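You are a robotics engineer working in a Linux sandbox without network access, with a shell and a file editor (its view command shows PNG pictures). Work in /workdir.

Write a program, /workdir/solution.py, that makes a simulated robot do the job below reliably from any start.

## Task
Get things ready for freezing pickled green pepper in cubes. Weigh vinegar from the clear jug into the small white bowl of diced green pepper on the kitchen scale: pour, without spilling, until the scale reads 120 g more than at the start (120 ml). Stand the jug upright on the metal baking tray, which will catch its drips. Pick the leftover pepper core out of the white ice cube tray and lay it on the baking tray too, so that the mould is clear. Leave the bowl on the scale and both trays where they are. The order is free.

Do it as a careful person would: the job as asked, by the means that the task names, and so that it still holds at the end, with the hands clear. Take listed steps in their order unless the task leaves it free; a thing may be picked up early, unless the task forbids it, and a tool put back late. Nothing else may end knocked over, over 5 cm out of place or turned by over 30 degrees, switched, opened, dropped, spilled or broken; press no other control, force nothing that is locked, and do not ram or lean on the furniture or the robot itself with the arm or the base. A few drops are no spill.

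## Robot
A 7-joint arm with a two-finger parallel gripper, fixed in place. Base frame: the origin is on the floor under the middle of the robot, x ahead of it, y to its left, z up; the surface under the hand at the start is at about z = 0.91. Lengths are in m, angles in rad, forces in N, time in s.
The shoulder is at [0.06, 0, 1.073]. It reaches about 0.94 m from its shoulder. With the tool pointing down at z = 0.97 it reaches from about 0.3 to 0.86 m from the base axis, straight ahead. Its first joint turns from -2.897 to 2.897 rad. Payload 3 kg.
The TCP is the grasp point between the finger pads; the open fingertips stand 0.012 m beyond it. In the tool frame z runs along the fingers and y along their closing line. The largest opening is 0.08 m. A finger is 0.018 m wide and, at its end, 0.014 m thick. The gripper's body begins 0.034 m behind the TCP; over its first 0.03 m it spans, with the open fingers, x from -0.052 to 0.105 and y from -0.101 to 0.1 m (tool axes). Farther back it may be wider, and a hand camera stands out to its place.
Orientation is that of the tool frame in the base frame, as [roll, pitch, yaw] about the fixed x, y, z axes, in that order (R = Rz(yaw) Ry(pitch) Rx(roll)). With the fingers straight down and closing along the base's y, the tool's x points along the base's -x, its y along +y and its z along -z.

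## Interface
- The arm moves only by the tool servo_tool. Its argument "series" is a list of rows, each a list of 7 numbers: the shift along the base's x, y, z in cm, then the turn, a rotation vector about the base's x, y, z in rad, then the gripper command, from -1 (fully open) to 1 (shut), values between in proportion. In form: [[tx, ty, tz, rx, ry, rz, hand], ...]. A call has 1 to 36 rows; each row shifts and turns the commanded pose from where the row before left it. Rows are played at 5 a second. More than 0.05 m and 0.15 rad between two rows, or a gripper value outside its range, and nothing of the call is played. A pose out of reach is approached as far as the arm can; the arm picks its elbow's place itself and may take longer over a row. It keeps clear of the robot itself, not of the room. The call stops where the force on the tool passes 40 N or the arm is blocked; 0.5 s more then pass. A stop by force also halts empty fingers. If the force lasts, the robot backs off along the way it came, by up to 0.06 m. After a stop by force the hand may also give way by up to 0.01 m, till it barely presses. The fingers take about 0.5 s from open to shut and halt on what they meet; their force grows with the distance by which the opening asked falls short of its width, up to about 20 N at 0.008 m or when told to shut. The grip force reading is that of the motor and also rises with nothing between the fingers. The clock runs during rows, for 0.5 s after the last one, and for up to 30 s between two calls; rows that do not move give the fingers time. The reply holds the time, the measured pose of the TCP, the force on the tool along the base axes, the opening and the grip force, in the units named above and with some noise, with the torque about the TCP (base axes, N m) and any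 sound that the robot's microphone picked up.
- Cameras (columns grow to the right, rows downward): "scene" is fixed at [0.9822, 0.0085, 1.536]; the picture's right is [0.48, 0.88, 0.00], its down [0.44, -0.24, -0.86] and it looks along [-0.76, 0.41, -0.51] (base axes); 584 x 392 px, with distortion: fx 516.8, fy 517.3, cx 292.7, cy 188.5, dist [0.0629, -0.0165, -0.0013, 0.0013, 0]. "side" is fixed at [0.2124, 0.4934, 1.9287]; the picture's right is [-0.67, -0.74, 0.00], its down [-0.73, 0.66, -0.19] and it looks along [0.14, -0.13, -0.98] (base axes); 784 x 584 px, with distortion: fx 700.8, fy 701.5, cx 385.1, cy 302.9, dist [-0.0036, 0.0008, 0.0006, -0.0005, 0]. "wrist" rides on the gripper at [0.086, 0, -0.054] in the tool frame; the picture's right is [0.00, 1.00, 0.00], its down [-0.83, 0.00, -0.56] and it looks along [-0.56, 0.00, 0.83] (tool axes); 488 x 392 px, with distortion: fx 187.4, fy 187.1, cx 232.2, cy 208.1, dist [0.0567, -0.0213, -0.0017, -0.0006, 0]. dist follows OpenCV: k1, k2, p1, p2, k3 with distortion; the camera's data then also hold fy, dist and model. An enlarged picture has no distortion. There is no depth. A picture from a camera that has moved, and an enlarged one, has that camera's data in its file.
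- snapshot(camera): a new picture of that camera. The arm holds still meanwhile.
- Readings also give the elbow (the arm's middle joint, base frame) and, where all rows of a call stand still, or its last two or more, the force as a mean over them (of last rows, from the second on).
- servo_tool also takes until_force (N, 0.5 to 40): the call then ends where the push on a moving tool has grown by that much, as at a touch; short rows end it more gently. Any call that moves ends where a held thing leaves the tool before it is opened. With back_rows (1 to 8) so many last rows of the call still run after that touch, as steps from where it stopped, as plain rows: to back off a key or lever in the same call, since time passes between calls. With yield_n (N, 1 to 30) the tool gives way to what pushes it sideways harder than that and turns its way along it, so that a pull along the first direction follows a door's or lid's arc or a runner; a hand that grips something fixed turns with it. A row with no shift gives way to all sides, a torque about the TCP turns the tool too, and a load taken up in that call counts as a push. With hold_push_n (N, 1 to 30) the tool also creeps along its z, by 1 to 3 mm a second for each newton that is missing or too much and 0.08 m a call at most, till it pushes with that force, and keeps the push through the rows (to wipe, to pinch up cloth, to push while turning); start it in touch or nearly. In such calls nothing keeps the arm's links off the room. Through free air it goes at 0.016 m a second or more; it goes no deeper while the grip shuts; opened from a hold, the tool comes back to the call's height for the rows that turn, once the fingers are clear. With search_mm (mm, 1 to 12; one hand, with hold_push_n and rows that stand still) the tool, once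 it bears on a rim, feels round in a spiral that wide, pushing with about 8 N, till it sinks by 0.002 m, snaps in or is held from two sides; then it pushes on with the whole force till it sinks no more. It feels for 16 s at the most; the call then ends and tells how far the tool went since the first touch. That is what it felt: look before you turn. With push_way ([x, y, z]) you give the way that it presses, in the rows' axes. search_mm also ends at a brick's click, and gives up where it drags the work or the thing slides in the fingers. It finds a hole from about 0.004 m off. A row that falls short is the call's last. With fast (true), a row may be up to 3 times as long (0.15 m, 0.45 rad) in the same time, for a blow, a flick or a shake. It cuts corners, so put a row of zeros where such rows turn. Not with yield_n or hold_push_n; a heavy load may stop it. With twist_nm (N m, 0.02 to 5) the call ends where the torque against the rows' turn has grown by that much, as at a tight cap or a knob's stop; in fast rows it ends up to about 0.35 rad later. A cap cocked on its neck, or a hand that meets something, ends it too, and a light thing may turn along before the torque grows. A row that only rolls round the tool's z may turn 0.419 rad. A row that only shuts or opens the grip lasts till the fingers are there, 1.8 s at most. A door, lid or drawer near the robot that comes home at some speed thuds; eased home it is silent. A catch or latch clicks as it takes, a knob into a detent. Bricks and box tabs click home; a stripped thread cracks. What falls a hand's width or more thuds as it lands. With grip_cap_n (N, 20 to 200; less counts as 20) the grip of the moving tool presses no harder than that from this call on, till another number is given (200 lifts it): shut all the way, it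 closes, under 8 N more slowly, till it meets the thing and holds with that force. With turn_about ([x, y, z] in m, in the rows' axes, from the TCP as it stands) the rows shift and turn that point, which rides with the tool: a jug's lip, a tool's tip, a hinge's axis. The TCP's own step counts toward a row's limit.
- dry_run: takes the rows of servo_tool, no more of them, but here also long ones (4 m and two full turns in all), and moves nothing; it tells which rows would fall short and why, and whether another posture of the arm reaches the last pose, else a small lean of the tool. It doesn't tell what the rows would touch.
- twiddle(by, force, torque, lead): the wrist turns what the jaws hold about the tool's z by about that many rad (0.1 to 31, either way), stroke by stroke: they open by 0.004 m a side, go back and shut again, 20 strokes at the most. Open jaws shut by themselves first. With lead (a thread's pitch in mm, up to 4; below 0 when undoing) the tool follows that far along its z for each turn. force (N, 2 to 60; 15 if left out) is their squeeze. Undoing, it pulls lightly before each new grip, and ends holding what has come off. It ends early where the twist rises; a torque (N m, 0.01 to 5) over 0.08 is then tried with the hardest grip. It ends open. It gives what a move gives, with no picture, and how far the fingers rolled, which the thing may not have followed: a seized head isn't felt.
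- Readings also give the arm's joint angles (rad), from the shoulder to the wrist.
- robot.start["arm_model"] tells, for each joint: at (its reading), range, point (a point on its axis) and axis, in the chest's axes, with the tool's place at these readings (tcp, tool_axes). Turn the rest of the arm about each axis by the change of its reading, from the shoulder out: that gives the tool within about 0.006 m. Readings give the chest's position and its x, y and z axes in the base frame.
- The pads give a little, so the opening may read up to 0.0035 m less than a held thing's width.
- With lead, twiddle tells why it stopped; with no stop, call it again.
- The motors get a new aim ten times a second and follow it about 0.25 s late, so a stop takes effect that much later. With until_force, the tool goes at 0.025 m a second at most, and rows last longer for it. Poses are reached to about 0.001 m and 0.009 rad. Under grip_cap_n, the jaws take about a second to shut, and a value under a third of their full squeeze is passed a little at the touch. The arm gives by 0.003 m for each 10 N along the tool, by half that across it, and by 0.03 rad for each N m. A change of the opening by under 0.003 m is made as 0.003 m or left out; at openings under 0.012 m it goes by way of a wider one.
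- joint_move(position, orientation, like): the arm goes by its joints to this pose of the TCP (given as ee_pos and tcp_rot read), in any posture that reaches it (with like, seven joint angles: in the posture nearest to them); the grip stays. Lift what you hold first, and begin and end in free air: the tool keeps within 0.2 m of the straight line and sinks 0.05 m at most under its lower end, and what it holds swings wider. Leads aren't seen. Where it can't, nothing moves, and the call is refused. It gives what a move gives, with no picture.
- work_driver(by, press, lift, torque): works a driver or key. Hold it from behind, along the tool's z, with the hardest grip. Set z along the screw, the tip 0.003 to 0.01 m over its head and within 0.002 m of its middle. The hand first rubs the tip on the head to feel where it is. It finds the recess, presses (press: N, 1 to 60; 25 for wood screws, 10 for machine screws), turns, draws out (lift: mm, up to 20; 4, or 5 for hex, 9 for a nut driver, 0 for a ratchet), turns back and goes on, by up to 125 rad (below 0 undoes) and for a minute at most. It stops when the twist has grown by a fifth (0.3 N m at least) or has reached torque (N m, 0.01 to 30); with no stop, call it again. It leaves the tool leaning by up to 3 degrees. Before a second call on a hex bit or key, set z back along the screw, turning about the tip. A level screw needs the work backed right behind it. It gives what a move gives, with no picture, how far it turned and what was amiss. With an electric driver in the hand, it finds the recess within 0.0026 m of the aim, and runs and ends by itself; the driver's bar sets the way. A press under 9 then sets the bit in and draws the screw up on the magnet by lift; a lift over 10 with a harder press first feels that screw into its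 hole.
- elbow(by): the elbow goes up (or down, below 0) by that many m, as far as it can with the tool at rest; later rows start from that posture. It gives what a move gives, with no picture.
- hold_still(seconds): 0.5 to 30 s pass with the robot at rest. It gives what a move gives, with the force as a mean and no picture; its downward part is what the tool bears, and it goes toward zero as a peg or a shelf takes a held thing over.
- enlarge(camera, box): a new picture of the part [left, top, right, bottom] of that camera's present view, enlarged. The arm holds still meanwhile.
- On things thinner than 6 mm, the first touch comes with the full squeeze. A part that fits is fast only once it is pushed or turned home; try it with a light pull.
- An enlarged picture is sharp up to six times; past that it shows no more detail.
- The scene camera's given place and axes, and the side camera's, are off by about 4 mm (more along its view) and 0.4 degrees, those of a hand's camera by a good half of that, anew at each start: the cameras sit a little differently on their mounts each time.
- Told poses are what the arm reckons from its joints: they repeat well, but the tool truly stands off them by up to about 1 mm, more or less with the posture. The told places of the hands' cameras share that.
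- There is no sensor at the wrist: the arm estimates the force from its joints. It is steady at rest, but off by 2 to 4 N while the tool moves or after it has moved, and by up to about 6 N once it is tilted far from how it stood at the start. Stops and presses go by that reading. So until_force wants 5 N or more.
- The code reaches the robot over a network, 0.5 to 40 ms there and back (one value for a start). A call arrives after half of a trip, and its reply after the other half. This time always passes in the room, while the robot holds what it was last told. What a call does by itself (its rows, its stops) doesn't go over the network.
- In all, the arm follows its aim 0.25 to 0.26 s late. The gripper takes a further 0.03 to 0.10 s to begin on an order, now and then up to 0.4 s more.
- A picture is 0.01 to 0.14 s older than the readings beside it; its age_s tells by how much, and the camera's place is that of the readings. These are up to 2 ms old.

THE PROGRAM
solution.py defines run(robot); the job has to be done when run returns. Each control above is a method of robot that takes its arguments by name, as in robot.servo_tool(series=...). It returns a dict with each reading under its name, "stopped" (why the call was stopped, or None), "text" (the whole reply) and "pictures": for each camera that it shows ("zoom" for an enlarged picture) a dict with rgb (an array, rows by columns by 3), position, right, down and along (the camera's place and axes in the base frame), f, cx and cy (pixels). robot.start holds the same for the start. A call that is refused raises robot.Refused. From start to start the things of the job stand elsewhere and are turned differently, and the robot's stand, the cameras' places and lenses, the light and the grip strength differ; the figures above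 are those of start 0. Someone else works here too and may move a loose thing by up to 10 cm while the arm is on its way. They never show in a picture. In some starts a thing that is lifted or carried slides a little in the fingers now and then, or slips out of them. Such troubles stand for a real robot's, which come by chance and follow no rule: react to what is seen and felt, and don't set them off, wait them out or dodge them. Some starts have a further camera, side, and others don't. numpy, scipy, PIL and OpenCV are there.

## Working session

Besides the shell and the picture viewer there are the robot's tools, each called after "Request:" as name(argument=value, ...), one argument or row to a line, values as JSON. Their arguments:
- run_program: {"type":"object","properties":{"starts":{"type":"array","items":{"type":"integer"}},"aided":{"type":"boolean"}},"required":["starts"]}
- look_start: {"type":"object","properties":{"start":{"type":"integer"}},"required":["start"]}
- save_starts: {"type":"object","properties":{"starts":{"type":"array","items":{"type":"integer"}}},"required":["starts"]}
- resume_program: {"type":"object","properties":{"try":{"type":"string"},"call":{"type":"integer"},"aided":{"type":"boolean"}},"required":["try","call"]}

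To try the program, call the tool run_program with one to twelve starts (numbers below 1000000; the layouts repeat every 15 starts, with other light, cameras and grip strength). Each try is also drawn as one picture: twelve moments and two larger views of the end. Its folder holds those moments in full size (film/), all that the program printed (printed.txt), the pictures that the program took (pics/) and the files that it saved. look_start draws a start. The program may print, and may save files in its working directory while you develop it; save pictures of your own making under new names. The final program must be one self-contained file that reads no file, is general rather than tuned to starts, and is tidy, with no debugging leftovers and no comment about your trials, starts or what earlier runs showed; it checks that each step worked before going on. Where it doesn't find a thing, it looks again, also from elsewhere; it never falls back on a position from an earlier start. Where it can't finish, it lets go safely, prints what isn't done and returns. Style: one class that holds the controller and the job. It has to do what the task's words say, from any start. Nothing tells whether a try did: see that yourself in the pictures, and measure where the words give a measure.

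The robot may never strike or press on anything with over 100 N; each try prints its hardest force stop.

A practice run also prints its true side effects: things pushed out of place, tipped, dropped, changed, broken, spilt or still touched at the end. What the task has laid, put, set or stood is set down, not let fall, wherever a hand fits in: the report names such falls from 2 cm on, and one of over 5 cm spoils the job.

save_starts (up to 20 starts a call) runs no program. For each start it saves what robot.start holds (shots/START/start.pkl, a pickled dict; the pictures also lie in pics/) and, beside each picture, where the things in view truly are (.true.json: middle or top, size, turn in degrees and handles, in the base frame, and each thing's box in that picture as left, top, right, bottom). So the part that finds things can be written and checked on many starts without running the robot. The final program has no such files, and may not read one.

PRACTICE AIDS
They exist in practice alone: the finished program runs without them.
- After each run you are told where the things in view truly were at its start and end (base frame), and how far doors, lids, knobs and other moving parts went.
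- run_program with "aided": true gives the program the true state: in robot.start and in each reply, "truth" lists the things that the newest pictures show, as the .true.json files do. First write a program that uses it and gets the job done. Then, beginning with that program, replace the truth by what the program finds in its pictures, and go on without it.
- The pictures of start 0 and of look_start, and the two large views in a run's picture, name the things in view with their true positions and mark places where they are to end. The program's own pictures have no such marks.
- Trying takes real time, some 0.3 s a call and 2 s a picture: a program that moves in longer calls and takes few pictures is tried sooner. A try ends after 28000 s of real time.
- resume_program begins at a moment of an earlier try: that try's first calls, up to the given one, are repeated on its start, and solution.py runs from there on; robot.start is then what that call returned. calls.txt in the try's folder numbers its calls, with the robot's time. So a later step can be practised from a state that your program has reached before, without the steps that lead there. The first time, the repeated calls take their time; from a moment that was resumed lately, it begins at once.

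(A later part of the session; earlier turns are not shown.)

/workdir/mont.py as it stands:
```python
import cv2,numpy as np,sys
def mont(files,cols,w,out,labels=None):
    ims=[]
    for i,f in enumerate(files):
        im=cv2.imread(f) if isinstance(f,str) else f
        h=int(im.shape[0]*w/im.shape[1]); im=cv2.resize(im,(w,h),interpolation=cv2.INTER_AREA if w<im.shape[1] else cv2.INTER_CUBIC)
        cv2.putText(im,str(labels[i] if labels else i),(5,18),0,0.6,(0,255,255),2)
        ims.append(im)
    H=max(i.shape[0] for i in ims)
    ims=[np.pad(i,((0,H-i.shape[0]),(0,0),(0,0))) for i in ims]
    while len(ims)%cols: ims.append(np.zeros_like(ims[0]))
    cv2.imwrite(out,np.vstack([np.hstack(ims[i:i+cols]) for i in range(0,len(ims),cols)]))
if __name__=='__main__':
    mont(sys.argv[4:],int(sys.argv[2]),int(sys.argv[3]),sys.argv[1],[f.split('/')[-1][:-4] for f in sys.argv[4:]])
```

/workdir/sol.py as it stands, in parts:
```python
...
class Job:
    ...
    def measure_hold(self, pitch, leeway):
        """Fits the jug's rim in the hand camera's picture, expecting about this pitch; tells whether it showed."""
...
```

```bash
cd /workdir; sed -n 720,1100p sol.py
```

```text
    def come_to_jug(self, pose_of, opening):
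        """Brings the fingers to just above a part of the jug, making sure on the way that it still stands there."""
        self.opening = opening
        place, heading = pose_of()
        self.travel(self.drawn_in(place), heading, TRAVEL + 0.02)
        if not self.accept("jug", self.sightings("jug", self.places["jug"], "wrist", 0.012, self.headings["jug"]), 0.22):
            raise RuntimeError("the jug has moved")
        place, heading = pose_of()
        self.move(point(place, OVER_JUG), frame(heading))
        self.move(point(place, 0.172))
        return place

    def plan_turn(self, shift=0):
        """The pinch and the turn that, with a shift, let the hand get at the jug's handle; None if there are none."""
        choices = []
        for bearing, side, angle in combinations(np.r_[-130:-49:20, 50:131:20], (-1, 1), np.arange(-180, 181, 15)):
            path = [self.rim_pose(bearing, side, share * angle, share * shift) for share in np.linspace(0, 1, 7)]
            handle = self.handle_pose(angle, shift)
            smooth = np.abs(np.diff([self.wrist_angle(*pose) for pose in path])).max() < 1
            if (shift or abs(angle) > 20) and smooth and all(self.has_room(*pose) for pose in (*path, handle)):
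                stretch = max(abs(place - self.shoulder) for place, _ in path) + abs(handle[0] - self.shoulder)
                later_turn = self.wrist_angle(self.staging_place(), self.pouring_heading()) - self.wrist_angle(*handle)
                choices.append((stretch + 0.02 * (abs(np.radians(angle)) + abs(later_turn)), bearing, side, angle))
        for _, bearing, side, angle in sorted(choices)[:40]:
            if all(self.reaches(*self.rim_pose(bearing, side, *way), OVER_JUG, PINCH) for way in ((), (angle, shift))):
                return bearing, side, angle, shift
        return None

    def turn_jug(self, bearing, side, angle, shift):
        """Takes the jug by its rim, turns and shifts it just above the counter, and sets it down."""
        self.descend(self.come_to_jug(lambda: self.rim_pose(bearing, side), 0.036), PINCH)
        self.set_opening(0, grip_cap_n=200)
        if self.state["width"] < 0.001:
            raise RuntimeError("the fingers missed the jug's rim")
        position = self.pose()[0]
        self.move(position + (0.025 if shift else 0.012) * UP, speed=0.03)
        axis = point(self.places["jug"], position[2] - COUNTER) - position
        self.play(self.steps(point(shift, -COUNTER), UP * np.radians(angle), 0.05, 0.4), turn_about=axis.tolist())
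        self.move(point(plan(self.pose()[0]), PINCH - 0.025), speed=0.02, until_force=8)
        self.set_opening(0.036)
        self.places["jug"] += shift
        self.locate("jug")

    def straighten_jug(self):
        """Moves the jug back to its last good place if it has landed where it may lean on the scale or the tray."""
        self.locate("jug")
        place = self.places["jug"]
        on_edge = self.lies_on("tray", place, 0.47, 0.38) and not self.lies_on("tray", place, *JUG_ROOM)
        if abs(self.good_place - place) > 0.02 and (on_edge or self.lies_on("scale", place, 0.39, 0.34)):
            turn = self.plan_turn(self.good_place - place)
            if turn:
                self.turn_jug(*turn)

    def grip_jug(self):
        self.locate("jug")
        self.find_bottle()
        for turns_left in (2, 1, 0):
            if self.has_room(*self.handle_pose()) and self.reaches(*self.handle_pose(), CARRY_JUG, HANDLE[2]):
                break
            turn = turns_left and self.plan_turn()
            if not turn:
                raise RuntimeError("the jug stands where the hand cannot take it")
            self.turn_jug(*turn)
        place = self.come_to_jug(self.handle_pose, 0.064)
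        if vinegar_share(self.snapshot("wrist"), self.places["jug"]) < 0.75:
            raise RuntimeError("the jug has moved")
        self.descend(place, self.floor_at(self.places["jug"]) + HANDLE[2])
        self.set_opening(0, grip_cap_n=20)
        if self.state["width"] < 0.017:
            # The fingers have met under the top of the handle.
            self.set_opening(0.05)
            self.move(self.pose()[0] + 0.005 * UP)
            self.set_opening(0, grip_cap_n=20)
        if not 0.017 < self.state["width"] < 0.026:
            raise RuntimeError("the fingers missed the jug's handle")
        self.held, self.good_place = "jug", self.places["jug"]

    def jug_points(self, points, holds, axes):
        """Where points of the held jug are from the TCP, for each of the holds."""
        pitch, ahead, above, beside = np.moveaxis(holds, -1, 0).reshape(4, *holds.shape[:-1], *[1] * (points.ndim - 1))
        x, y, z = np.moveaxis(points - HANDLE, -1, 0)
        cos, sin = np.cos(np.radians(pitch)), np.sin(np.radians(pitch))
        return np.stack([cos * x + sin * z + ahead, y + beside, cos * z - sin * x + above], -1) @ axes.T

    def measure_hold(self, pitch, leeway):
        """Fits the jug's rim in the hand camera's picture, expecting about this pitch; tells whether it showed."""
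        if not self.holds_something():
            raise RuntimeError("the jug slipped out")
        position, axes = self.pose()
        expected = np.r_[pitch, self.hold[1:]]
        extremes = expected + np.outer((-leeway, leeway), (1, 0, 0, 0))
        picture = self.enlarge("wrist", position + self.jug_points(JUG_RIM * [1.25, 1.25, 1], extremes, axes))
        rough, fine = (edge_gauge(picture, position - 0.06 * axes[:, 2], tolerance) for tolerance in (0.0012, 0.0005))

        def rim_at(holds):
            return position + self.jug_points(JUG_RIM, holds, axes)

        slides, sideways = np.arange(-0.012, 0.007, 0.003), np.arange(-0.004, 0.005, 0.002)
        holds = expected + combinations(np.arange(-leeway, leeway + 1, 1.5), slides, slides, sideways)
        ratings = rough(rim_at(holds)).mean(-1)
        seeds = [part[ratings[part].argmax()] for part in np.array_split(np.arange(len(holds)), 5)]
        holds = np.array([climb(fine, rim_at, holds[seed], (0.8, 0.0015, 0.0015, 0.0015)) for seed in seeds])
        fits = [overall_fit(ratings) for ratings in fine(rim_at(holds))]
        if max(fits) > 0.22:
            self.hold = holds[np.argmax(fits)]
        return max(fits) > 0.22

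    def check_hold(self):
        """Follows the jug in the fingers, and calls for a new grip if it has slid far with much left to pour."""
        if self.measure_hold(self.hold[0], 12) and self.hold[1:3] @ (0.6, 0.8) < -0.017 and self.goal - self.grams > 40:
            raise RuntimeError("the jug is sliding out of the fingers")

    def jug_offset(self, local, axes, pitch=None):
        """From the TCP to a point of the jug, at its present pitch in the hand or another one."""
        return self.jug_points(local, np.array([self.hold[0] if pitch is None else pitch, *self.hold[1:3], 0]), axes)

    def pouring_heading(self):
        """Across the arm and along the display, so that the jug does not hide it."""
        return unit(self.places["bowl"] - 0.11j * self.headings["scale"] - self.shoulder) * spin(80)

    def staging_place(self):
        return self.places["bowl"] + self.pouring_heading() * (-0.25 + 0.11j)

    def lift_jug(self):
        """Lifts the jug, which pivots in the light grip, and lets it settle at a pitch that suits pouring."""
        position, axes = self.pose()
        lip = self.places["jug"] + self.headings["jug"] * LIP[0]
        nearest = min(abs(self.places.get(name, lip + 1) - lip) for name in ("bowl", "bottle"))
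        ahead = np.clip(nearest - 0.08, 0, 0.05 if self.floor_at(self.places["jug"]) else 0.025)
        self.hold = np.array([23, -0.005, -0.004, 0])
        self.move(position + axes @ [ahead, 0, 0.035], speed=0.025)
        self.move(position + axes @ [ahead, 0, 0.075], speed=0.02)
        self.move(point(plan(self.pose()[0]), CARRY_JUG), speed=0.06)
        stage, heading = point(self.staging_place(), CARRY_JUG), self.pouring_heading()
        self.move(stage, speed=0.08)
        self.swing(stage, heading)
        lean = 44
        self.hold[0] += lean
        for _ in range(4):
            self.move(stage, frame(heading, -lean), turn_speed=0.2)
            if self.measure_hold(self.hold[0], 18) and self.hold[0] > 66:
                self.set_opening(0, grip_cap_n=200)
                return
            more = np.clip(71 - self.hold[0], 3, 12)
            lean, self.hold[0] = lean + more, self.hold[0] + more
        # Fingertips too near the jug's wall keep it from pivoting, so the next grip is farther back.
        self.handle_reach = min(self.handle_reach + 0.003, 0.084)
        raise RuntimeError("the jug does not hang as it should")

    def pouring_pose(self, pitch):
        """The pose, at a pitch of the hand, with the lip over the bowl and the jug's belly clear of its rim."""
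        heading, tilt = self.pouring_heading(), np.radians(pitch + self.hold[0])
        axes = frame(heading, pitch, -10)
        lip = point(self.places["bowl"] - 0.015 * heading, BOWL_RIM + 0.02 + 0.045 / np.tan(min(tilt, 1.4)))
        return lip - self.jug_offset(LIP, axes), axes

    def come_to_bowl(self):
        self.find_again("bowl")
        for tilt in (33, 44):
            self.check_hold()
            position, axes = self.pouring_pose(tilt - self.hold[0])
            self.move(point(plan(self.pose()[0]), max(position[2] - COUNTER, CARRY_JUG)), axes, 0.08, 0.2)
        self.move(position, speed=0.08)
        self.check_hold()
        self.update("bowl")
        self.pitch = self.brink - 5 - self.hold[0]
        self.aim = self.pouring_pose(self.pitch)
        self.move(*self.aim, 0.08, 0.2)

    def tilt_by(self, degrees):
        """Tilts the jug about its lip, from the last aim so that the noise of the readings stays out of the flow."""
        self.pitch += degrees
        (start, start_axes), self.aim = self.aim, self.pouring_pose(self.pitch)
        self.play(self.steps(self.aim[0] - start, Rotation.from_matrix(self.aim[1] @ start_axes.T).as_rotvec(), 0.1, 0.4))

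    def pour_portion(self):
        """Pours most of what is missing, or the last of it, steering the flow by the display."""
        first, clock, flow = self.grams, self.state["clock"], 0.0
        reserve = 24 if self.goal - first > 35 else 0.5
        for count in range(1, 80):
            missing = self.goal - self.grams
            if missing <= reserve + 0.6 * flow or self.pitch + self.hold[0] > 100:
                break
            wanted = np.clip(missing / 5, 1.2, 8)
            flowing = self.grams > first + 1
            self.tilt_by(max(0.045 * wanted + 0.1 * (wanted - flow), -1) if flowing else np.clip(missing / 50, 0.3, 2))
            grams = self.read_scale()
            if grams is None:
                break
            flow += 0.45 * ((grams - self.grams) / (self.state["clock"] - clock) - flow)
            self.grams, clock = grams, self.state["clock"]
            if flowing:
                self.brink = self.pitch + self.hold[0]
            if count % 8 == 0 and missing > 40:
                self.check_hold()

    def pour(self):
        """Pours in portions, since the scale reads true only once the vinegar has come to rest."""
        self.come_to_bowl()
        for _ in range(8):
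            self.pour_portion()
            self.tilt_by(-5)
            self.settle()
            if self.grams >= self.goal - 1:
                return
            if self.pitch + self.hold[0] > 94:
                break
            self.check_hold()
            self.tilt_by(4)
        raise RuntimeError("too little vinegar came out")

    def stand_jug(self):
        """Carries the jug to the tray, sets the front of its base down and draws it upright over that edge."""
        if self.aim:
            self.move(*self.pouring_pose(45 - self.hold[0]), 0.1, 0.4)
            self.aim = None
        heading, lean = unit(plan(self.pose()[1][:, 1])) / 1j, max(self.hold[0] - 40, 0)
        axes = frame(heading, -lean)
        level = max(self.pose()[0][2] - COUNTER, CARRY_JUG)
        self.move(point(plan(self.pose()[0]), level), speed=0.06)
        self.move(point(self.staging_place(), level), speed=0.08)
        self.move(None, axes, turn_speed=0.25)
        self.find_again("tray")
        self.find_core(self.close_up("wrist", self.places["tray"], TRAY_FLOOR, 0.17), self.places["tray"], 0.17)
        spot = self.jug_spot()
        shares = np.linspace(1, 0, 19)
        toes = point(spot + (TOE[0] + 0.015 * shares) * heading, TRAY_FLOOR - 0.001 + 0.005 * shares)
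        self.move(toes[0] + 0.046 * UP - self.jug_offset(TOE, axes), speed=0.08)
        self.set_opening(0, grip_cap_n=20)
        self.measure_hold(self.hold[0], 12)
        pitches = lean + shares * (self.hold[0] - lean)
        path = [toe - self.jug_offset(TOE, axes, pitch) for toe, pitch in zip(toes, pitches)]
        self.move(path[0], speed=0.04)
        self.play([self.row(shift) for shift in np.diff(path, axis=0)])
        self.places["jug"] = self.good_place = spot
        self.set_opening(0.06)
        self.held = None
        self.move(self.pose()[0] + 0.07 * axes[:, 2], speed=0.08)
        self.rise()

    def jug_is_on_tray(self):
        self.locate("jug")
        self.update("tray")
        return self.lies_on("tray", self.places["jug"], *JUG_ROOM)

    def weigh_vinegar(self):
        if self.good_place:
            self.straighten_jug()
        self.hover(self.places["scale"] - 0.1 * self.headings["scale"])
        self.find_again("scale")
        self.settle()
        self.goal = self.goal or self.grams + AMOUNT
        thirsty = self.grams < self.goal - 2
        if thirsty or not self.jug_is_on_tray():
            self.grip_jug()
            self.lift_jug()
            if thirsty:
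                self.pour()
            self.stand_jug()
            if not self.jug_is_on_tray():
                raise RuntimeError("the jug stands off the tray")

    # The job

    def let_go(self):
        """Sets down whatever the hand still holds, and draws the hand back."""
        if self.held == "jug" and self.holds_something():
            try:
                self.stand_jug()
            except RuntimeError:
                self.move(point(self.staging_place(), CARRY_JUG), speed=0.05, until_force=10)
                self.release_here(HANDLE[2])
        elif self.held == "core" and self.holds_something():
            self.release_here(0.016)
        self.held = self.aim = None
        self.set_opening(max(self.opening, 0.045))
        self.rise()

    def attempt(self, step, tries):
        """Runs a step till it works; returns its last trouble if it never does."""
        for _ in range(tries):
            try:
                step()
                return None
            except (RuntimeError, self.robot.Refused) as error:
                trouble = error
            try:
                self.let_go()
            except (RuntimeError, self.robot.Refused):
                pass
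        return trouble

    def run(self):
        trouble = self.attempt(self.survey, 3)
        if trouble:
            print(f"Nothing is done: {trouble}.")
            return
        trouble = self.attempt(self.clear_mould, 10)
        if trouble:
            print(f"Not done: the core is not laid on the baking tray ({trouble}).")
        trouble = self.attempt(self.weigh_vinegar, 10)
        if trouble:
            print(f"Not done: weighing the vinegar and standing the jug on the baking tray ({trouble}).")
        if self.goal:
            print(f"The scale reads {self.grams - self.goal + AMOUNT} g more than at the start.")


def run(robot):
    Job(robot).run()
```

```bash
cd /workdir; cat aid.py; cat show.sh; cat logs.py; cat t_jam.py; cat exp_peek.py
```

```text
import pickle, traceback, time
cx=lambda t: complex(*t['centre'][:2]); hd=lambda t: np.exp(1j*np.radians(t['yaw']))
WATCH=False
class Spy:
    def __init__(s,r):
        s.r=r; s.start=dict(r.start); s.resumed(); s.T={}; s.n=0; s.fresh=set(); s.touched=set(); s.Refused=r.Refused; s.clock=0; s.take(r.start); s.lastpics=[]; s.qs=[]
    def resumed(s):
        if 'wrist' not in s.start.get('pictures',{}) or 'arm_model' not in s.start:
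            s.start['pictures']={c:s.r.snapshot(camera=c)['pictures'][c] for c in ('wrist','scene','side')}
            s.start.setdefault('arm_model',{'range':[[-2.897,2.897]]*6+[[-3.64774, 2.07694]]}); s.start.setdefault('chest position',[0,0,1.073])
    def take(s,rep):
        s.clock=rep.get('clock',s.clock)
        if 'truth' in rep: s.fresh={t['name'] for t in rep['truth']}
        for t in rep.get('truth',[]):
            old=s.T.get(t['name']); k='centre' if 'centre' in t else 'top'
            if old and k in old and t['name'] not in('green pepper chunk',*s.touched) and np.linalg.norm(np.subtract(old[k],t[k]))>0.004: print('  MOVED',t['name'],s.n,old[k],t[k])
            s.T[t['name']]=t
    def __getattr__(s,k):
        f=getattr(s.r,k)
        if not callable(f): return f
        def g(**a):
            try: rep=f(**a)
            except s.r.Refused as e: print('  REFUSED',k,e); raise
            s.n+=1
            if k!='dry_run':
                s.take(rep)
                if k in('enlarge','snapshot'): s.lastpics=list(rep['pictures'].values())
                known=('clock','ee_pos','tcp_rot','force','moment','width','gripper_force','joint angles','elbow','chest position','chest axes','mean force',"joints allow a turn about the tool's z of")
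                x=[l for l in rep['text'].split('\n') if l.split(':')[0] not in known and not l.startswith(('hardest press','stops so far'))]
                if k in('servo_tool','elbow'):
                    q=np.array(rep['joint angles']); s.qs.append(q)
                    if k=='elbow' or abs(np.sin(q[1:3]).prod())>0.3: print('  ELBOW',k,s.n,q.tolist(),rep['ee_pos'])
                    if k!='elbow' and any('lean' in l or 'thud' in l or 'out of reach' in l for l in x): print('  ALARM',s.n,x)
                if k in('servo_tool','hold_still') and (x or rep['stopped']): print('  !!',s.n,rep['clock'],str(rep['stopped'])[:80],[l[:150] for l in x if not l.startswith('stopped')],rep['ee_pos'],rep['force'],rep['joint angles'])
            elif not rep['text'].startswith('every'): print('  dry',rep['text'][:100])
            return rep
        return g
class Watched(Job):
    log=[]
    def keep(s,kind,pics,**k):
        s.log.append(dict(kind=kind,pics=pics,T=dict(s.robot.T),pose=s.pose(),clock=s.state['clock'],n=s.robot.n,hold=s.hold.copy(),places=dict(s.places),headings=dict(s.headings),**k))
    def say(s,*a): print(f'[{s.robot.n} {s.robot.clock:.0f}s]',*a)
    def true(s,name):
        T=s.robot.T; n={'scale':'small white bowl','bowl':'small white bowl','mould':'ice cube tray','tray':'baking tray','jug':'measuring jug'}[name]
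        if name=='tray' and 'tray' in T: return complex(*T['tray']['top'][:2]),hd(T['tray'])
        if n not in T: return None
        t=T[n]
        if name=='scale': f=hd(t)*-1j; return cx(t)-0.02*f,f
        if name=='jug': return cx(t)-0.0135*hd(t),-hd(t)
        return cx(t),hd(t)
    def matches(s,name,pictures,near,reach,heading=None):
        M=Job.matches(s,name,pictures,near,reach,heading); r=s.true(name); k=360/SHAPES[name][1]
        s.keep('find',pictures,name=name,near=near,reach=reach,true=r,heading=heading)
        s.say(' match',name,reach,[(round(float(m[0]),2),*((int(1000*abs(m[1]-r[0])),round(np.angle((m[2]/r[1])**k,deg=True)/k)) if r else (int(1000*abs(m[1]-near)),))) for m in M[:3]])
        return M
    def descend(s,place,height):
        if s.robot.lastpics and 'jug' in s.places and height>0.1: s.say(' share',round(vinegar_share(s.robot.lastpics[0],s.places['jug']),2),'true local',np.round(1000*(place-s.true('jug')[0])/s.true('jug')[1],1)); s.keep('share',s.robot.lastpics)
        s.robot.touched.add('measuring jug' if height>0.1 else 'red pepper core'); Job.descend(s,place,height)
    def find_bottle(s):
        Job.find_bottle(s); s.say(' bottle',np.round((s.places.get('bottle',9)-s.places['bowl'])/s.headings['scale'],3))
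    def find_core(s,picture,near,reach):
        r=Job.find_core(s,picture,near,reach); t=s.robot.T.get('red pepper core'); s.keep('core',[picture],near=near,reach=reach)
        s.say(' core',r and t and (np.round(1000*(r[0]-cx(t))/hd(t)),round(np.angle((r[1]/hd(t))**2,deg=True)/2)),t and (t['centre'],t['yaw'],t['tilt']), r is not None); return r
    def true_hold(s):
        t=s.robot.T.get('measuring jug')
        if not t: return np.zeros(4)
        p,G=s.pose(); c=G.T@(t['centre']-p); h=G.T@(t['handles'][0]-p)
        d=c-h; pitch=np.degrees(np.arctan2(-d[2],d[0])-np.arctan2(0.0075,0.0805))
        cands=np.arange(-30,110,0.1); e=[abs(np.degrees(np.arccos((G@frame(pitch=a))[2,2].clip(-1,1)))-t['tilt'])+0.3*abs(a-pitch) for a in cands]; pitch=cands[np.argmin(e)]
        sh=c-frame(pitch=pitch)@(np.array([-0.0145,0,0.0725])-HANDLE)
        return np.array([pitch,sh[0],sh[2],sh[1]])
    def measure_hold(s,pitch,leeway):
        before=s.hold.copy(); fresh=None; r=Job.measure_hold(s,pitch,leeway); t=s.true_hold(); f=lambda h:np.round(h*[1,1e3,1e3,1e3],1).tolist()
        s.keep('hold',s.robot.lastpics,true=t,before=before,pitch=pitch,leeway=leeway,fresh=fresh)
        s.say(' hold',r,'exp',round(pitch,1),'got',f(s.hold),'true',f(t),'slide',round(-1e3*s.hold[1:3]@(.6,.8),1),round(-1e3*t[1:3]@(.6,.8),1),'w',s.state['width']); return r
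    def read_digits(s,picture):
        r=Job.read_digits(s,picture)
        if r is None: s.say(' unread'); s.keep('unread',[picture])
        else: print(f'{s.pitch+s.hold[0]:.1f}:{r}',end=' ')
        return r
    lasth=None
    def play(s,rows,**o):
        try: Job.play(s,rows,**o)
        finally:
            if s.held=='jug' and s.robot.T and WATCH:
                keep=s.robot.lastpics; s.robot.enlarge(camera='wrist',box=[100,50,400,350]); s.robot.lastpics=keep; t=s.true_hold()*[1,1e3,1e3,1e3]; j=s.robot.T.get('measuring jug')
                if j and (s.lasth is None or np.abs(t-s.lasth).max()>2): s.say('  HOLD',t.round(1).tolist(),'z',s.state['ee_pos'][2],'tilt',j['tilt'],'cz',j['centre'][2],'w',s.state['width'],'g',s.state['gripper_force'],traceback.extract_stack()[-3].name)
                s.lasth=t
    def attempt(s,step,tries):
        def watched():
            try: step()
            except Exception as e: s.say('TROUBLE',repr(e),traceback.extract_tb(e.__traceback__)[-1].name,[f.name for f in traceback.extract_tb(e.__traceback__)][1:]); raise
        return Job.attempt(s,watched,tries)
def wrap(name):
    def f(s,*a,**k):
        print(); l=s.state; s.say(name,'p',l['ee_pos'],'w',l['width'],'g',l['gripper_force'],'F',l['force']); return getattr(Job,name)(s,*a,**k)
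    setattr(Watched,name,f)
for n in 'survey pick_core lay_core release_here core_is_on_tray grip_jug turn_jug straighten_jug lift_jug come_to_bowl pour_portion settle stand_jug jug_is_on_tray let_go'.split(): wrap(n)
def run(robot):
    import io,contextlib
    buf=io.StringIO(); t0=time.process_time()
    with contextlib.redirect_stdout(buf):
        j=Watched(Spy(robot))
        try: j.run()
        except Exception: print(traceback.format_exc())
        print('cpu',time.process_time()-t0,'clock',j.robot.clock,'calls',j.robot.n,'qmin',np.min(j.robot.qs or [[0]],0).round(2).tolist(),'qmax',np.max(j.robot.qs or [[0]],0).round(2).tolist())
    open('out.txt','w').write(buf.getvalue())
    print('\n'.join(l[:200] for l in buf.getvalue().split('\n') if any(k in l for k in('TROUBLE','Error','Not done','Nothing','reads','MOVED','ELBOW','ALARM'))))
    pickle.dump(j.log,open('log.pkl','wb'))
#!/bin/bash
sed "s/np.complex128//g; s/; the commanded pose is now the measured one//" runs/$1/out.txt | grep -v '^$' | cut -c1-${2:-210}
from dev import *
def load(pat):
    out=[]
    for f in sorted(glob.glob(f'runs/{pat}/log.pkl')):
        for i,e in enumerate(pickle.load(open(f,'rb'))): e['id']=f.split('/')[1].replace('start','')+f':{i}'; out.append(e)
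    return out
from logs import *
import sol
from sol import *
from multiprocessing import Pool
def fit(e,pitch,leeway,hold):
    j=Job.__new__(Job); j.hold=np.array(hold,float); j.holds_something=lambda:True; j.pose=lambda:e['pose']; j.enlarge=lambda *a:e['pics'][0]
    fits=[]; o=sol.overall_fit
    def spy(r): fits.append(o(r)); return fits[-1]
    sol.overall_fit=spy
    try: j.measure_hold(pitch,leeway)
    finally: sol.overall_fit=o
    return round(float(max(fits)),2),np.round(j.hold*[1,1e3,1e3,1e3],1).tolist()
def one(e):
    return e['id'],e['n'],np.round(e['true']*[1,1e3,1e3,1e3],1).tolist(),fit(e,67,18,[0,-.005,-.004,0]),fit(e,48,9,[0,-.005,.004,0])
if __name__=='__main__':
    E=[e for p in ('041*','034*','031*') for e in load(p) if e['kind']=='hold' and (e['pitch']==67 or e['true'][0]<55)]
    with Pool(8) as P:
        for r in P.map(one,E): print(*r)

def run(robot):
    j=Watched(Spy(robot)); 
    def show(tag):
        j.robot.enlarge(camera='wrist',box=[130,200,340,390]); T=j.robot.T; t=T['red pepper core']
        print(tag,j.opening,j.state['ee_pos'], j.state['width'], j.state['gripper_force'], j.state['force'],t['centre'],t['yaw'],t['tilt'],j.state['stopped'])
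    j.opening=0.053; show('start')
    while j.state["gripper_force"] < 5 and j.opening > 0.015:
        j.set_opening(j.opening - 0.0032); show('close')
    p=j.pose()[0]
    for k in range(3):
        j.move(j.pose()[0]+UP*0.006,speed=0.05); show('up')
```

```bash
cd /workdir; ./show.sh 051_start107 260 | head -150; ls runs | tail -30
```

```text
[0 0s] survey p [0.4928, 0.1347, 1.2355] w 0.08 g 0.1 F [0.0, 0.0, 0.0]
[0 0s]  match tray 0.85 [(0.78, 8, 0), (0.78, 8, 0), (0.32, 422, -77)]
[0 0s]  match tray 0.85 [(0.68, 8, 0), (0.68, 8, 0), (0.3, 1049, 16)]
[0 0s]  match tray 0.85 [(0.88, 2, 0), (0.88, 2, 0), (0.35, 345, -5)]
[0 0s]  match mould 0.85 [(0.49, 513), (0.49, 513), (0.45, 516)]
[0 0s]  match mould 0.85 [(0.17, 639), (0.15, 743), (0.14, 741)]
[0 0s]  match mould 0.85 [(0.85, 508), (0.85, 508), (0.48, 530)]
[0 0s]  match scale 0.85 [(0.65, 11, 0), (0.65, 11, 0), (0.48, 34, -91)]
[0 0s]  match scale 0.85 [(0.4, 645, 121), (0.33, 615, -88), (0.32, 651, 33)]
[0 0s]  match scale 0.85 [(0.82, 3, 0), (0.82, 3, 0), (0.2, 595, -119)]
[5 11s]  match scale 0.12 [(0.63, 7, 1), (0.63, 7, 1), (0.3, 35, 180)]
[6 11s]  match mould 0.12 [(0.74, 7, 0), (0.74, 7, 0), (0.37, 41, 0)]
[7 11s]  match tray 0.12 [(0.78, 6, 0), (0.78, 6, 1), (0.21, 67, -89)]
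[9 11s]  match jug 0.45 [(0.41, 6, 1), (0.41, 6, 1), (0.22, 312, 171)]
[10 11s]  match tray 0.12 [(0.78, 6, 0), (0.78, 6, 0), (0.78, 6, 0)]
[10 11s] pick_core p [0.3742, 0.3511, 1.2997] w 0.08 g 0.1 F [-1.2, 1.0, -0.7]
[12 15s]  core ((10-1j), -7) ([0.176, 0.513, 0.958], -140.0, 21) True
[13 15s]  match mould 0.12 [(0.76, 6, 0), (0.76, 6, 0), (0.53, 41, 0)]
[17 19s]  core ((7-2j), 29) ([0.176, 0.513, 0.958], -140.0, 21) True
[25 29s] lay_core p [0.1682, 0.5072, 0.9946] w 0.0395 g 10.2 F [-1.0, 1.3, -0.4]
[26 32s] release_here p [0.3645, 0.2884, 0.957] w 0.0395 g 10.4 F [0.6, 2.3, -1.0]
  !! 27 34.2 stopped in row 7: the force on the tool changed by as much as was asked; the com [] [0.3645, 0.2889, 0.9356] [-2.2, 0.9, -0.2] [0.45, -0.159, 0.318, 2.639, 0.082, 0.66, 0.112]
[30 38s] core_is_on_tray p [0.365, 0.2888, 1.1901] w 0.0634 g 0.1 F [-0.8, 1.6, -0.6]
[32 39s]  core ((9-0j), 1) ([0.37, 0.292, 0.932], -141.0, 2) True
[33 39s]  match tray 0.12 [(0.69, 7, 0), (0.69, 5, 1), (0.69, 5, 1)]
[36 42s]  match scale 0.12 [(0.61, 7, 1), (0.61, 7, 1), (0.33, 36, -180)]
[36 42s] settle p [0.3587, 0.5907, 1.1902] w 0.08 g 0.1 F [-0.4, 1.7, -0.8]
0.0:69 0.0:69 
[40 45s] grip_jug p [0.3587, 0.5906, 1.1902] w 0.08 g 0.1 F [-0.6, 1.6, -0.7]
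[43 48s]  match jug 0.12 [(0.64, 6, 1), (0.64, 6, 1), (0.21, 149, -154)]
[46 48s]  bottle (0.075-0.36j)
[49 52s]  match jug 0.012 [(0.66, 8, 1)]
[52 53s]  share 1.0 true local (-69.5-2.2j)
[54 58s] lift_jug p [0.6258, 0.4216, 1.0366] w 0.0221 g 18.6 F [-2.4, 2.2, -1.1]
[61 72s]  hold True exp 67.0 got [69.9, -1.3, 1.2, -2.0] true [27.9, -7.7, 1.0, -0.0] slide -0.2 3.8 w 0.0221
[62 73s] come_to_bowl p [0.5307, 0.4174, 1.1414] w 0.0221 g 22.7 F [0.1, 1.0, -4.5]
[63 73s]  match bowl 0.12 [(0.6, 7, 0), (0.13, 32, 0), (0.09, 60, 0)]
[64 73s]  hold True exp 69.9 got [71.1, 0.6, 1.2, -1.6] true [28.1, -7.6, 0.1, 0.3] slide -1.4 4.5 w 0.0221
[66 75s]  hold True exp 71.1 got [63.9, -15.9, -20.5, -9.7] true [27.6, -8.7, 0.8, -0.3] slide 25.9 4.6 w 0.0221
[66 75s] TROUBLE RuntimeError('the jug is sliding out of the fingers') check_hold ['weigh_vinegar', 'pour', 'f', 'come_to_bowl', 'check_hold']
[66 75s] let_go p [0.5301, 0.4175, 1.1496] w 0.0221 g 23.0 F [-0.6, 1.9, -4.0]
[66 75s] stand_jug p [0.5301, 0.4175, 1.1496] w 0.0221 g 23.0 F [-0.6, 1.9, -4.0]
[69 78s]  match tray 0.12 [(0.63, 2, 1), (0.57, 5, -1), (0.2, 31, -1)]
[70 78s]  core ((16+1j), 8) ([0.37, 0.292, 0.932], -141.0, 2) True
[73 84s]  hold True exp 63.9 got [66.0, -16.3, -48.3, -9.2] true [28.1, -8.2, 0.6, 0.1] slide 48.4 4.4 w 0.0221
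[79 94s] straighten_jug p [0.5178, 0.0858, 1.1902] w 0.0601 g 0.1 F [-0.1, 1.8, -0.9]
[81 97s]  match jug 0.12 [(0.34, 4, 2), (0.34, 4, 2), (0.26, 100, 33)]
[83 99s]  match jug 0.12 [(0.28, 6, 1), (0.22, 77, 171), (0.21, 76, 173)]
[86 101s]  match jug 0.12 [(0.36, 5, -1), (0.36, 5, -1), (0.26, 65, -154)]
[89 106s]  match scale 0.12 [(0.62, 7, 1), (0.62, 7, 1), (0.32, 35, -180)]
[89 106s] settle p [0.3596, 0.5891, 1.1899] w 0.08 g 0.1 F [-0.9, 1.4, -1.3]
66.0:69 66.0:69 
[93 108s] grip_jug p [0.3596, 0.5891, 1.19] w 0.08 g 0.0 F [-1.2, 1.4, -1.2]
[96 113s]  match jug 0.12 [(0.39, 150, -81), (0.39, 150, -83), (0.39, 5, 2)]
[99 116s]  match jug 0.12 [(0.22, 109, 23), (0.22, 112, 37), (0.2, 82, 173)]
[102 119s]  match jug 0.12 [(0.29, 9, -56), (0.27, 13, 167), (0.27, 53, -155)]
[105 119s]  bottle (0.069-0.362j)
[109 125s]  match jug 0.012 [(0.38, 8, 0)]
[112 128s]  share 1.0 true local (-69.1+0.1j)
[117 138s] lift_jug p [0.5124, 0.0957, 1.0453] w 0.0221 g 18.5 F [-0.3, 2.1, -1.1]
[124 154s]  hold False exp 67.0 got [67.0, -5.0, -4.0, 0.0] true [8.8, -10.3, -0.1, -0.2] slide 6.2 6.3 w 0.0221
[126 155s]  hold False exp 71.0 got [71.0, -5.0, -4.0, 0.0] true [9.0, -10.8, -0.4, -0.6] slide 6.2 6.8 w 0.0221
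[128 157s]  hold False exp 74.0 got [74.0, -5.0, -4.0, 0.0] true [8.7, -10.7, -0.2, 0.0] slide 6.2 6.6 w 0.0221
[130 158s]  hold False exp 77.0 got [77.0, -5.0, -4.0, 0.0] true [8.4, -11.6, -0.7, -0.5] slide 6.2 7.5 w 0.0221
[130 158s] TROUBLE RuntimeError('the jug does not hang as it should') lift_jug ['weigh_vinegar', 'f', 'lift_jug']
[130 158s] let_go p [0.5353, 0.4254, 1.1417] w 0.0221 g 18.3 F [-1.3, 1.8, -3.4]
[130 158s] stand_jug p [0.5353, 0.4254, 1.1417] w 0.0221 g 18.3 F [-1.3, 1.8, -3.4]
[132 160s]  match tray 0.12 [(0.42, 6, 0), (0.42, 6, 0), (0.2, 9, 7)]
[133 160s]  match tray 0.12 [(0.71, 9, 0), (0.71, 9, 0), (0.71, 9, 0)]
[134 160s]  core ((15+2j), 12) ([0.371, 0.29, 0.932], -141.0, 2) True
[137 166s]  hold False exp 80.0 got [80.0, -5.0, -4.0, 0.0] true [8.8, -10.3, -0.9, -0.5] slide 6.2 6.9 w 0.0221
[143 178s] straighten_jug p [0.5241, 0.0786, 1.1902] w 0.0601 g 0.1 F [-0.7, 1.9, 0.7]
[145 180s]  match jug 0.12 [(0.46, 7, 2), (0.46, 7, 2), (0.19, 84, -14)]
[147 184s]  match scale 0.12 [(0.6, 7, 1), (0.6, 7, 1), (0.32, 35, -179)]
[147 184s] settle p [0.3588, 0.5885, 1.1905] w 0.08 g 0.0 F [-1.2, 1.3, 0.1]
80.0:69 80.0:69 
[151 186s] grip_jug p [0.3587, 0.5881, 1.1901] w 0.08 g 0.0 F [-1.1, 0.6, -0.8]
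[153 189s]  match jug 0.12 [(0.4, 4, 1), (0.4, 4, 1), (0.23, 151, 174)]
[155 190s]  match jug 0.12 [(0.32, 6, 161), (0.27, 6, 175), (0.24, 50, 30)]
[158 193s]  match jug 0.12 [(0.37, 5, -2), (0.37, 5, -3), (0.22, 108, -68)]
[161 193s]  bottle (0.068-0.362j)
[164 198s]  match jug 0.012 [(0.49, 7, -1)]
[167 200s]  share 1.0 true local (-74.1-0.5j)
[172 210s] lift_jug p [0.4534, 0.1759, 1.045] w 0.0221 g 18.2 F [-0.6, 0.4, -0.4]
[179 226s]  hold False exp 67.0 got [67.0, -5.0, -4.0, 0.0] true [5.9, -11.1, -0.5, -0.7] slide 6.2 7.1 w 0.0221
[181 227s]  hold False exp 71.0 got [71.0, -5.0, -4.0, 0.0] true [5.9, -11.2, -0.5, -0.5] slide 6.2 7.1 w 0.0221
[183 228s]  hold False exp 74.0 got [74.0, -5.0, -4.0, 0.0] true [6.0, -11.0, -0.8, -0.2] slide 6.2 7.2 w 0.0221
[185 230s]  hold False exp 77.0 got [77.0, -5.0, -4.0, 0.0] true [5.9, -11.5, -0.1, -0.4] slide 6.2 6.9 w 0.0221
[185 230s] TROUBLE RuntimeError('the jug does not hang as it should') lift_jug ['weigh_vinegar', 'f', 'lift_jug']
[185 230s] let_go p [0.5346, 0.4248, 1.1413] w 0.0221 g 18.5 F [-0.5, 0.6, -4.5]
[185 230s] stand_jug p [0.5346, 0.4248, 1.1413] w 0.0221 g 18.5 F [-0.5, 0.6, -4.5]
[187 232s]  match tray 0.12 [(0.41, 6, 0), (0.41, 6, 0), (0.16, 22, -10)]
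[188 232s]  match tray 0.12 [(0.69, 9, 0), (0.69, 9, 0), (0.29, 14, 0)]
[189 232s]  core ((16+4j), 8) ([0.362, 0.308, 0.932], -155.0, 2) True
[192 237s]  hold False exp 80.0 got [80.0, -5.0, -4.0, 0.0] true [6.1, -10.6, -0.8, -0.1] slide 6.2 7.0 w 0.0221
[198 249s] straighten_jug p [0.5239, 0.0761, 1.19] w 0.0601 g 0.1 F [-1.2, 1.1, 0.8]
[200 252s]  match jug 0.12 [(0.43, 8, 1), (0.43, 8, 1), (0.22, 80, 140)]
[202 255s]  match scale 0.12 [(0.62, 7, 1), (0.62, 7, 1), (0.33, 35, 179)]
[202 255s] settle p [0.3585, 0.589, 1.1908] w 0.08 g 0.1 F [-0.7, 1.6, -1.0]
80.0:69 80.0:69 
[206 258s] grip_jug p [0.3584, 0.5888, 1.1899] w 0.08 g 0.1 F [-1.5, 1.2, -0.4]
[208 260s]  match jug 0.12 [(0.4, 5, 2), (0.4, 5, 2), (0.23, 36, 176)]
[211 260s]  bottle (0.068-0.362j)
[215 266s]  match jug 0.012 [(0.5, 8, 0)]
[218 268s]  share 1.0 true local (-75.2+1.3j)
[220 273s] lift_jug p [0.4236, 0.1562, 1.0412] w 0.0218 g 18.5 F [-1.6, 2.7, 0.4]
  ELBOW servo_tool 221 [-0.166, -0.59, 0.635, 2.52, 0.367, 1.141, 1.323] [0.4006, 0.2007, 1.0762]
  ELBOW elbow 222 [0.159, -0.503, 0.344, 2.531, 0.183, 1.094, 1.477] [0.4008, 0.2005, 1.0765]
[228 290s]  hold True exp 67.0 got [49.0, 2.5, 6.9, 1.4] true [51.0, -1.9, 6.5, 0.2] slide -7.0 -4.1 w 0.0218
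[230 292s]  hold True exp 61.0 got [50.5, 3.6, 8.0, 0.6] true [51.8, -0.2, 6.8, -0.7] slide -8.6 -5.3 w 0.0218
  ELBOW servo_tool 231 [-0.127, 0.504, 0.709, 1.573, 0.838, 1.517, 1.187] [0.5353, 0.4252, 1.1427]
  ELBOW elbow 232 [0.012, 0.459, 0.52, 1.564, 0.918, 1.569, 1.15] [0.5356, 0.4247, 1.1424]
[233 295s]  hold True exp 62.5 got [53.5, 6.2, 11.4, -0.3] true [53.1, -0.6, 6.9, -0.5] slide -12.8 -5.2 w 0.0218
[235 298s]  hold True exp 65.5 got [62.1, 8.1, 11.7, 0.1] true [65.2, 2.5, 7.3, -0.5] slide -14.3 -7.3 w 0.0218
[235 298s] TROUBLE RuntimeError('the jug does not hang as it should') lift_jug ['weigh_vinegar', 'f', 'lift_jug']
[235 298s] let_go p [0.5354, 0.4247, 1.1418] w 0.0218 g 19.0 F [-1.7, 0.7, -1.4]
[235 298s] stand_jug p [0.5354, 0.4247, 1.1418] w 0.0218 g 19.0 F [-1.7, 0.7, -1.4]
[237 302s]  match tray 0.12 [(0.49, 8, 0), (0.49, 4, 0), (0.23, 35, 0)]
[238 302s]  match tray 0.12 [(0.68, 9, 0), (0.68, 9, 0), (0.28, 15, 1)]
[239 302s]  core ((11-2j), -11) ([0.362, 0.308, 0.932], -155.0, 2) True
[242 308s]  hold False exp 71.0 got [71.0, 8.1, 11.7, 0.1] true [91.8, 4.1, 6.6, -0.4] slide -14.3 -7.7 w 0.0218
  MOVED tray 244 [0.416, 0.216, 0.916] [0.461, 0.16, 0.916]
  MOVED baking tray 244 [0.415, 0.216, 0.921] [0.461, 0.16, 0.921]
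  !! 244 313.1 stopped in row 14: the force on the tool passed its limit at 42 N (the readings  [] [0.4745, 0.1362, 1.0675] [0.0, 4.2, 1.1] [-0.045, -0.18, 0.183, 2.269, 0.447, 1.365, 0.798]
[245 326s] release_here p [0.5356, 0.4245, 1.1409] w 0.0218 g 18.7 F [-0.2, 0.8, -2.5]
  !! 246 330.4 stopped in row 21: the force on the tool changed by as much as was asked; the co [] [0.5355, 0.4257, 1.0676] [0.2, 1.1, -1.6] [0.25, 0.333, 0.401, 1.7, 0.394, 1.208, 1.307]
[250 335s] straighten_jug p [0.5355, 0.4248, 1.1907] w 0.0458 g 0.0 F [-0.5, 1.8, 0.3]
[252 338s]  match jug 0.12 [(0.24, 73, 36), (0.24, 73, 36), (0.23, 211, -13)]
[255 340s]  match jug 0.12 [(0.21, 175, 23), (0.19, 165, -118), (0.19, 174, -143)]
[257 342s]  match jug 0.12 [(0.24, 76, 63), (0.2, 187, -76), (0.2, 76, 57)]
[260 343s]  match jug 0.45 [(0.23, 212, 25), (0.19, 159, -98), (0.19, 159, -98)]
[263 346s]  match jug 0.45 [(0.24, 190, -59), (0.24, 190, -70), (0.24, 150, -97)]
[266 348s]  match jug 0.45 [(0.25, 179, -107), (0.25, 181, -123), (0.22, 219, 140)]
[269 351s]  match jug 0.45 [(0.37, 206, -60), (0.33, 206, -20), (0.32, 226, -4)]
[271 354s]  match jug 0.12 [(0.22, 289, -14), (0.21, 112, -53), (0.21, 112, -53)]
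[273 356s]  match jug 0.12 [(0.24, 308, -55), (0.2, 323, 161), (0.2, 284, -20)]
[275 357s]  match jug 0.12 [(0.24, 264, 168), (0.23, 231, -17), (0.22, 266, 168)]
[278 359s]  match jug 0.45 [(0.34, 211, -102), (0.32, 207, -114), (0.28, 213, 30)]
[280 361s]  match jug 0.12 [(0.23, 295, -13), (0.23, 295, -13), (0.2, 305, -13)]
[282 362s]  match jug 0.12 [(0.21, 130, -47), (0.21, 306, -162), (0.21, 126, -40)]
[284 364s]  match jug 0.12 [(0.22, 248, -11), (0.19, 263, -14), (0.19, 240, -18)]
[287 366s]  match jug 0.12 [(0.32, 195, -138), (0.26, 194, -155), (0.22, 296, -14)]
[289 368s]  match jug 0.12 [(0.2, 133, -114), (0.19, 130, -48), (0.19, 114, -58)]
[292 370s]  match jug 0.12 [(0.26, 159, -119), (0.23, 158, -71), (0.21, 233, -17)]
[295 372s]  match jug 0.12 [(0.22, 66, -36), (0.21, 272, -57), (0.15, 57, -110)]
[297 374s]  match jug 0.12 [(0.22, 291, -14), (0.21, 288, -16), (0.21, 304, -57)]
[300 376s]  match jug 0.12 [(0.19, 217, -50), (0.18, 220, -62), (0.16, 190, -22)]
[302 378s]  match jug 0.12 [(0.19, 287, -52), (0.18, 291, -60), (0.17, 118, 112)]
[305 380s]  match jug 0.12 [(0.26, 301, -60), (0.26, 301, -60), (0.21, 288, -15)]
[307 381s]  match jug 0.12 [(0.21, 235, -6), (0.21, 147, -104), (0.21, 259, -12)]
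046_start35
047_start29
047_start31
047_start35
047_start36
047_start37
048_start31
048_start38
048_start40
048_start41
049_start30
049_start42
049_start43
049_start44
049_start45
049_start46
050_start105
050_start106
050_start107
050_start108
050_start109
050_start110
050_start111
050_start112
050_start113
050_start114
050_start115
050_start116
051_start107
051_start108
```

```bash
cd /workdir; cat dev.py; cat t_view.py; cat t_off.py; cat t_fing.py
```

```text
import pickle,json,numpy as np,cv2,glob,os
from mont import mont
def project(p,X):
    d=np.asarray(X,float)-p['position']
    z=d@p['along']; z=np.where(z>1e-3,z,1e-3); x=d@p['right']/z; y=d@p['down']/z
    if 'dist' in p:
        k1,k2,p1,p2,k3=p['dist']; r=np.minimum(x*x+y*y,2.8); g=1+k1*r+k2*r*r+k3*r**3
        x,y=x*g+2*p1*x*y+p2*(r+2*x*x),y*g+p1*(r+2*y*y)+2*p2*x*y
    return np.stack([p['cx']+p['f']*x,p['cy']+p.get('fy',p['f'])*y],-1)
def loadpic(f):
    f=f[:-4] if f.endswith('.png') else f
    p=json.load(open(f+'.json')); p={k:(np.array(v) if isinstance(v,list) else v) for k,v in p.items()}
    p['rgb']=cv2.imread(f+'.png')[...,::-1].copy(); return p
def start(s):
    d=pickle.load(open(f'shots/{s}/start.pkl','rb')); th={}
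    for c in d['pictures']:
        for t in json.load(open(f'shots/{s}/pics/000_{c}.true.json'))['things']: th[t['name']]=t
    return d,th
def room(th):
    b=th['small white bowl']; a=np.radians(b['yaw']-90)
    return np.array([*b['centre'][:2],0]),np.array([[np.cos(a),-np.sin(a),0],[np.sin(a),np.cos(a),0],[0,0,1]])
def rect(p,o,R,ur,vr,z,res):
    u,v=np.meshgrid(np.arange(ur[0],ur[1],res),np.arange(vr[1],vr[0],-res))
    X=np.stack([u,v,np.full_like(u,z)],-1)@R.T+o
    q=project(p,X).astype(np.float32)
    return cv2.remap(p['rgb'],q[...,0],q[...,1],cv2.INTER_LINEAR)
def gam(im,g=0.6): return (255*(im/255.)**g).astype(np.uint8)
def planeview(p,o,a,b,ar,br,res,step=0.01,g=0.7):
    u,v=np.meshgrid(np.arange(ar[0],ar[1],res),np.arange(br[1],br[0],-res))
    X=o+u[...,None]*a+v[...,None]*b
    q=project(p,X).astype(np.float32)
    im=gam(cv2.remap(p['rgb'],q[...,0],q[...,1],cv2.INTER_CUBIC),g)[...,::-1].copy(); ov=im.copy()
    if step:
      for k in range(int(ar[0]/step)-1,int(ar[1]/step)+1):
        x=int(round((k*step-ar[0])/res)); cv2.line(ov,(x,0),(x,3000),(0,255,0),1)
        if k%2==0: cv2.putText(im,str(int(round(k*step*1000))),(x-8,im.shape[0]-5),0,0.4,(0,255,255))
      for k in range(int(br[0]/step)-1,int(br[1]/step)+1):
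        y=int(round((br[1]-k*step)/res)); cv2.line(ov,(0,y),(3000,y),(0,255,0),1)
        if k%2==0: cv2.putText(im,str(int(round(k*step*1000))),(0,y+4),0,0.4,(0,255,255))
    return cv2.addWeighted(im,0.8,ov,0.2,0)
from logs import *
from sol import *
import sys
def draw(e,k=0):
    p=e['pics'][k]; im=gam(p['rgb'],0.8)[...,::-1].copy()
    if e['kind']=='find' and e['true'] and e['name']=='jug':
        c,d=e['true']; o=np.hstack(SHAPES['jug'][0])[0]; z=e['T']['measuring jug']['centre'][2]-0.982
        for q in project(p,point(c+plan(o)*d,o[:,2]+z))[::3]: cv2.circle(im,tuple(int(x) for x in q),1,(0,255,0),-1)
    f=f"v/{e['id'].split(':')[0]}_{e['n']}.png"; cv2.imwrite(f,im); return f
if __name__=='__main__':
    ns=[int(x) for x in sys.argv[2].split(',')]
    fs=[draw(e,-1) for e in load(sys.argv[1]) if e['n'] in ns]
    os.system(f'python3 mont.py v/m.png {sys.argv[3] if len(sys.argv)>3 else 4} 480 '+' '.join(fs))
from logs import *
import sol,sys,time
from sol import *
class Fake(Job):
    def __init__(s,e):
        s.e=e; T=e['T']; cx=lambda t: complex(*t['centre'][:2]); hd=lambda t: np.exp(1j*np.radians(t['yaw']))
        b=T['small white bowl']; f=hd(b)*-1j; t=T['tray']
        s.places=dict(scale=cx(b)-0.02*f,bowl=cx(b),mould=cx(b)+f*(-0.3+0.059j),tray=complex(*t['top'][:2])); s.headings=dict(scale=f,mould=f,tray=hd(t)); s.it=iter(e['pics'][::-1])
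    def snapshot(s,c): return next(s.it)
if __name__=='__main__':
  for e in load(sys.argv[1]):
    if 'tray' not in e['T']: continue
    j=Fake(e); t0=time.time()
    if e['kind']=='bottle':
        j.find_bottle(); print(e['id'],'bottle',np.round((j.places.get('bottle',9)-e['true'])/j.headings['scale'],3),'%.1f'%(time.time()-t0))
    if e['kind']=='core':
        t=e['T']['red pepper core']; c=complex(*t['centre'][:2]); h=spin(t['yaw']); r=j.find_core(e['pics'][0],c+0.02,0.2)
        print(e['id'],'core',r and (np.round(1000*(r[0]-c)/h),round(np.angle((r[1]/h)**2,deg=True)/2)),'%.1f'%(time.time()-t0))
    if e['kind']=='find' and e['name']=='jug' and len(e['pics'])==2:
        c,d=e['true']; M=j.matches('jug',e['pics'][::-1],j.middle(),0.45); print(e['id'],'jug wide',[(round(m[0],2),int(1000*abs(m[1]-c))) for m in M[:5]],'%.1f'%(time.time()-t0))
from dev import *
from scipy.spatial.transform import Rotation
import sys
ims=[]
for s in (3,10):
    d,th=start(s); p=d['pictures']['wrist']; R=Rotation.from_euler('xyz',d['tcp_rot']).as_matrix(); o=np.array(d['ee_pos'])
    for sg in (1,-1):
        ims.append(planeview(p,o+R[:,1]*0.04*sg,R[:,0],-R[:,2],(-0.03,0.03),(-0.025,0.045),0.00015,0.01,0.6))
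cv2.imwrite('v/m.png',np.hstack(ims))
```

```bash
cd /workdir
ls runs/051_start107 runs/051_start107/pics | head -30; python3 mont.py v/m.png 2 800 shots/3/pics/000_wrist.png shots/10/pics/000_wrist.png shots/2/pics/000_wrist.png shots/5/pics/000_wrist.png
```

```text
runs/051_start107:
calls.txt
film
film.png
log.pkl
out.txt
pics
printed.txt
solution.py

runs/051_start107/pics:
000_scene.json
000_scene.png
000_side.json
000_side.png
000_wrist.json
000_wrist.png
006_zoom.json
006_zoom.png
007_zoom.json
007_zoom.png
008_zoom.json
008_zoom.png
009_scene.json
009_scene.png
010_wrist.json
010_wrist.png
011_zoom.json
011_zoom.png
013_zoom.json
```

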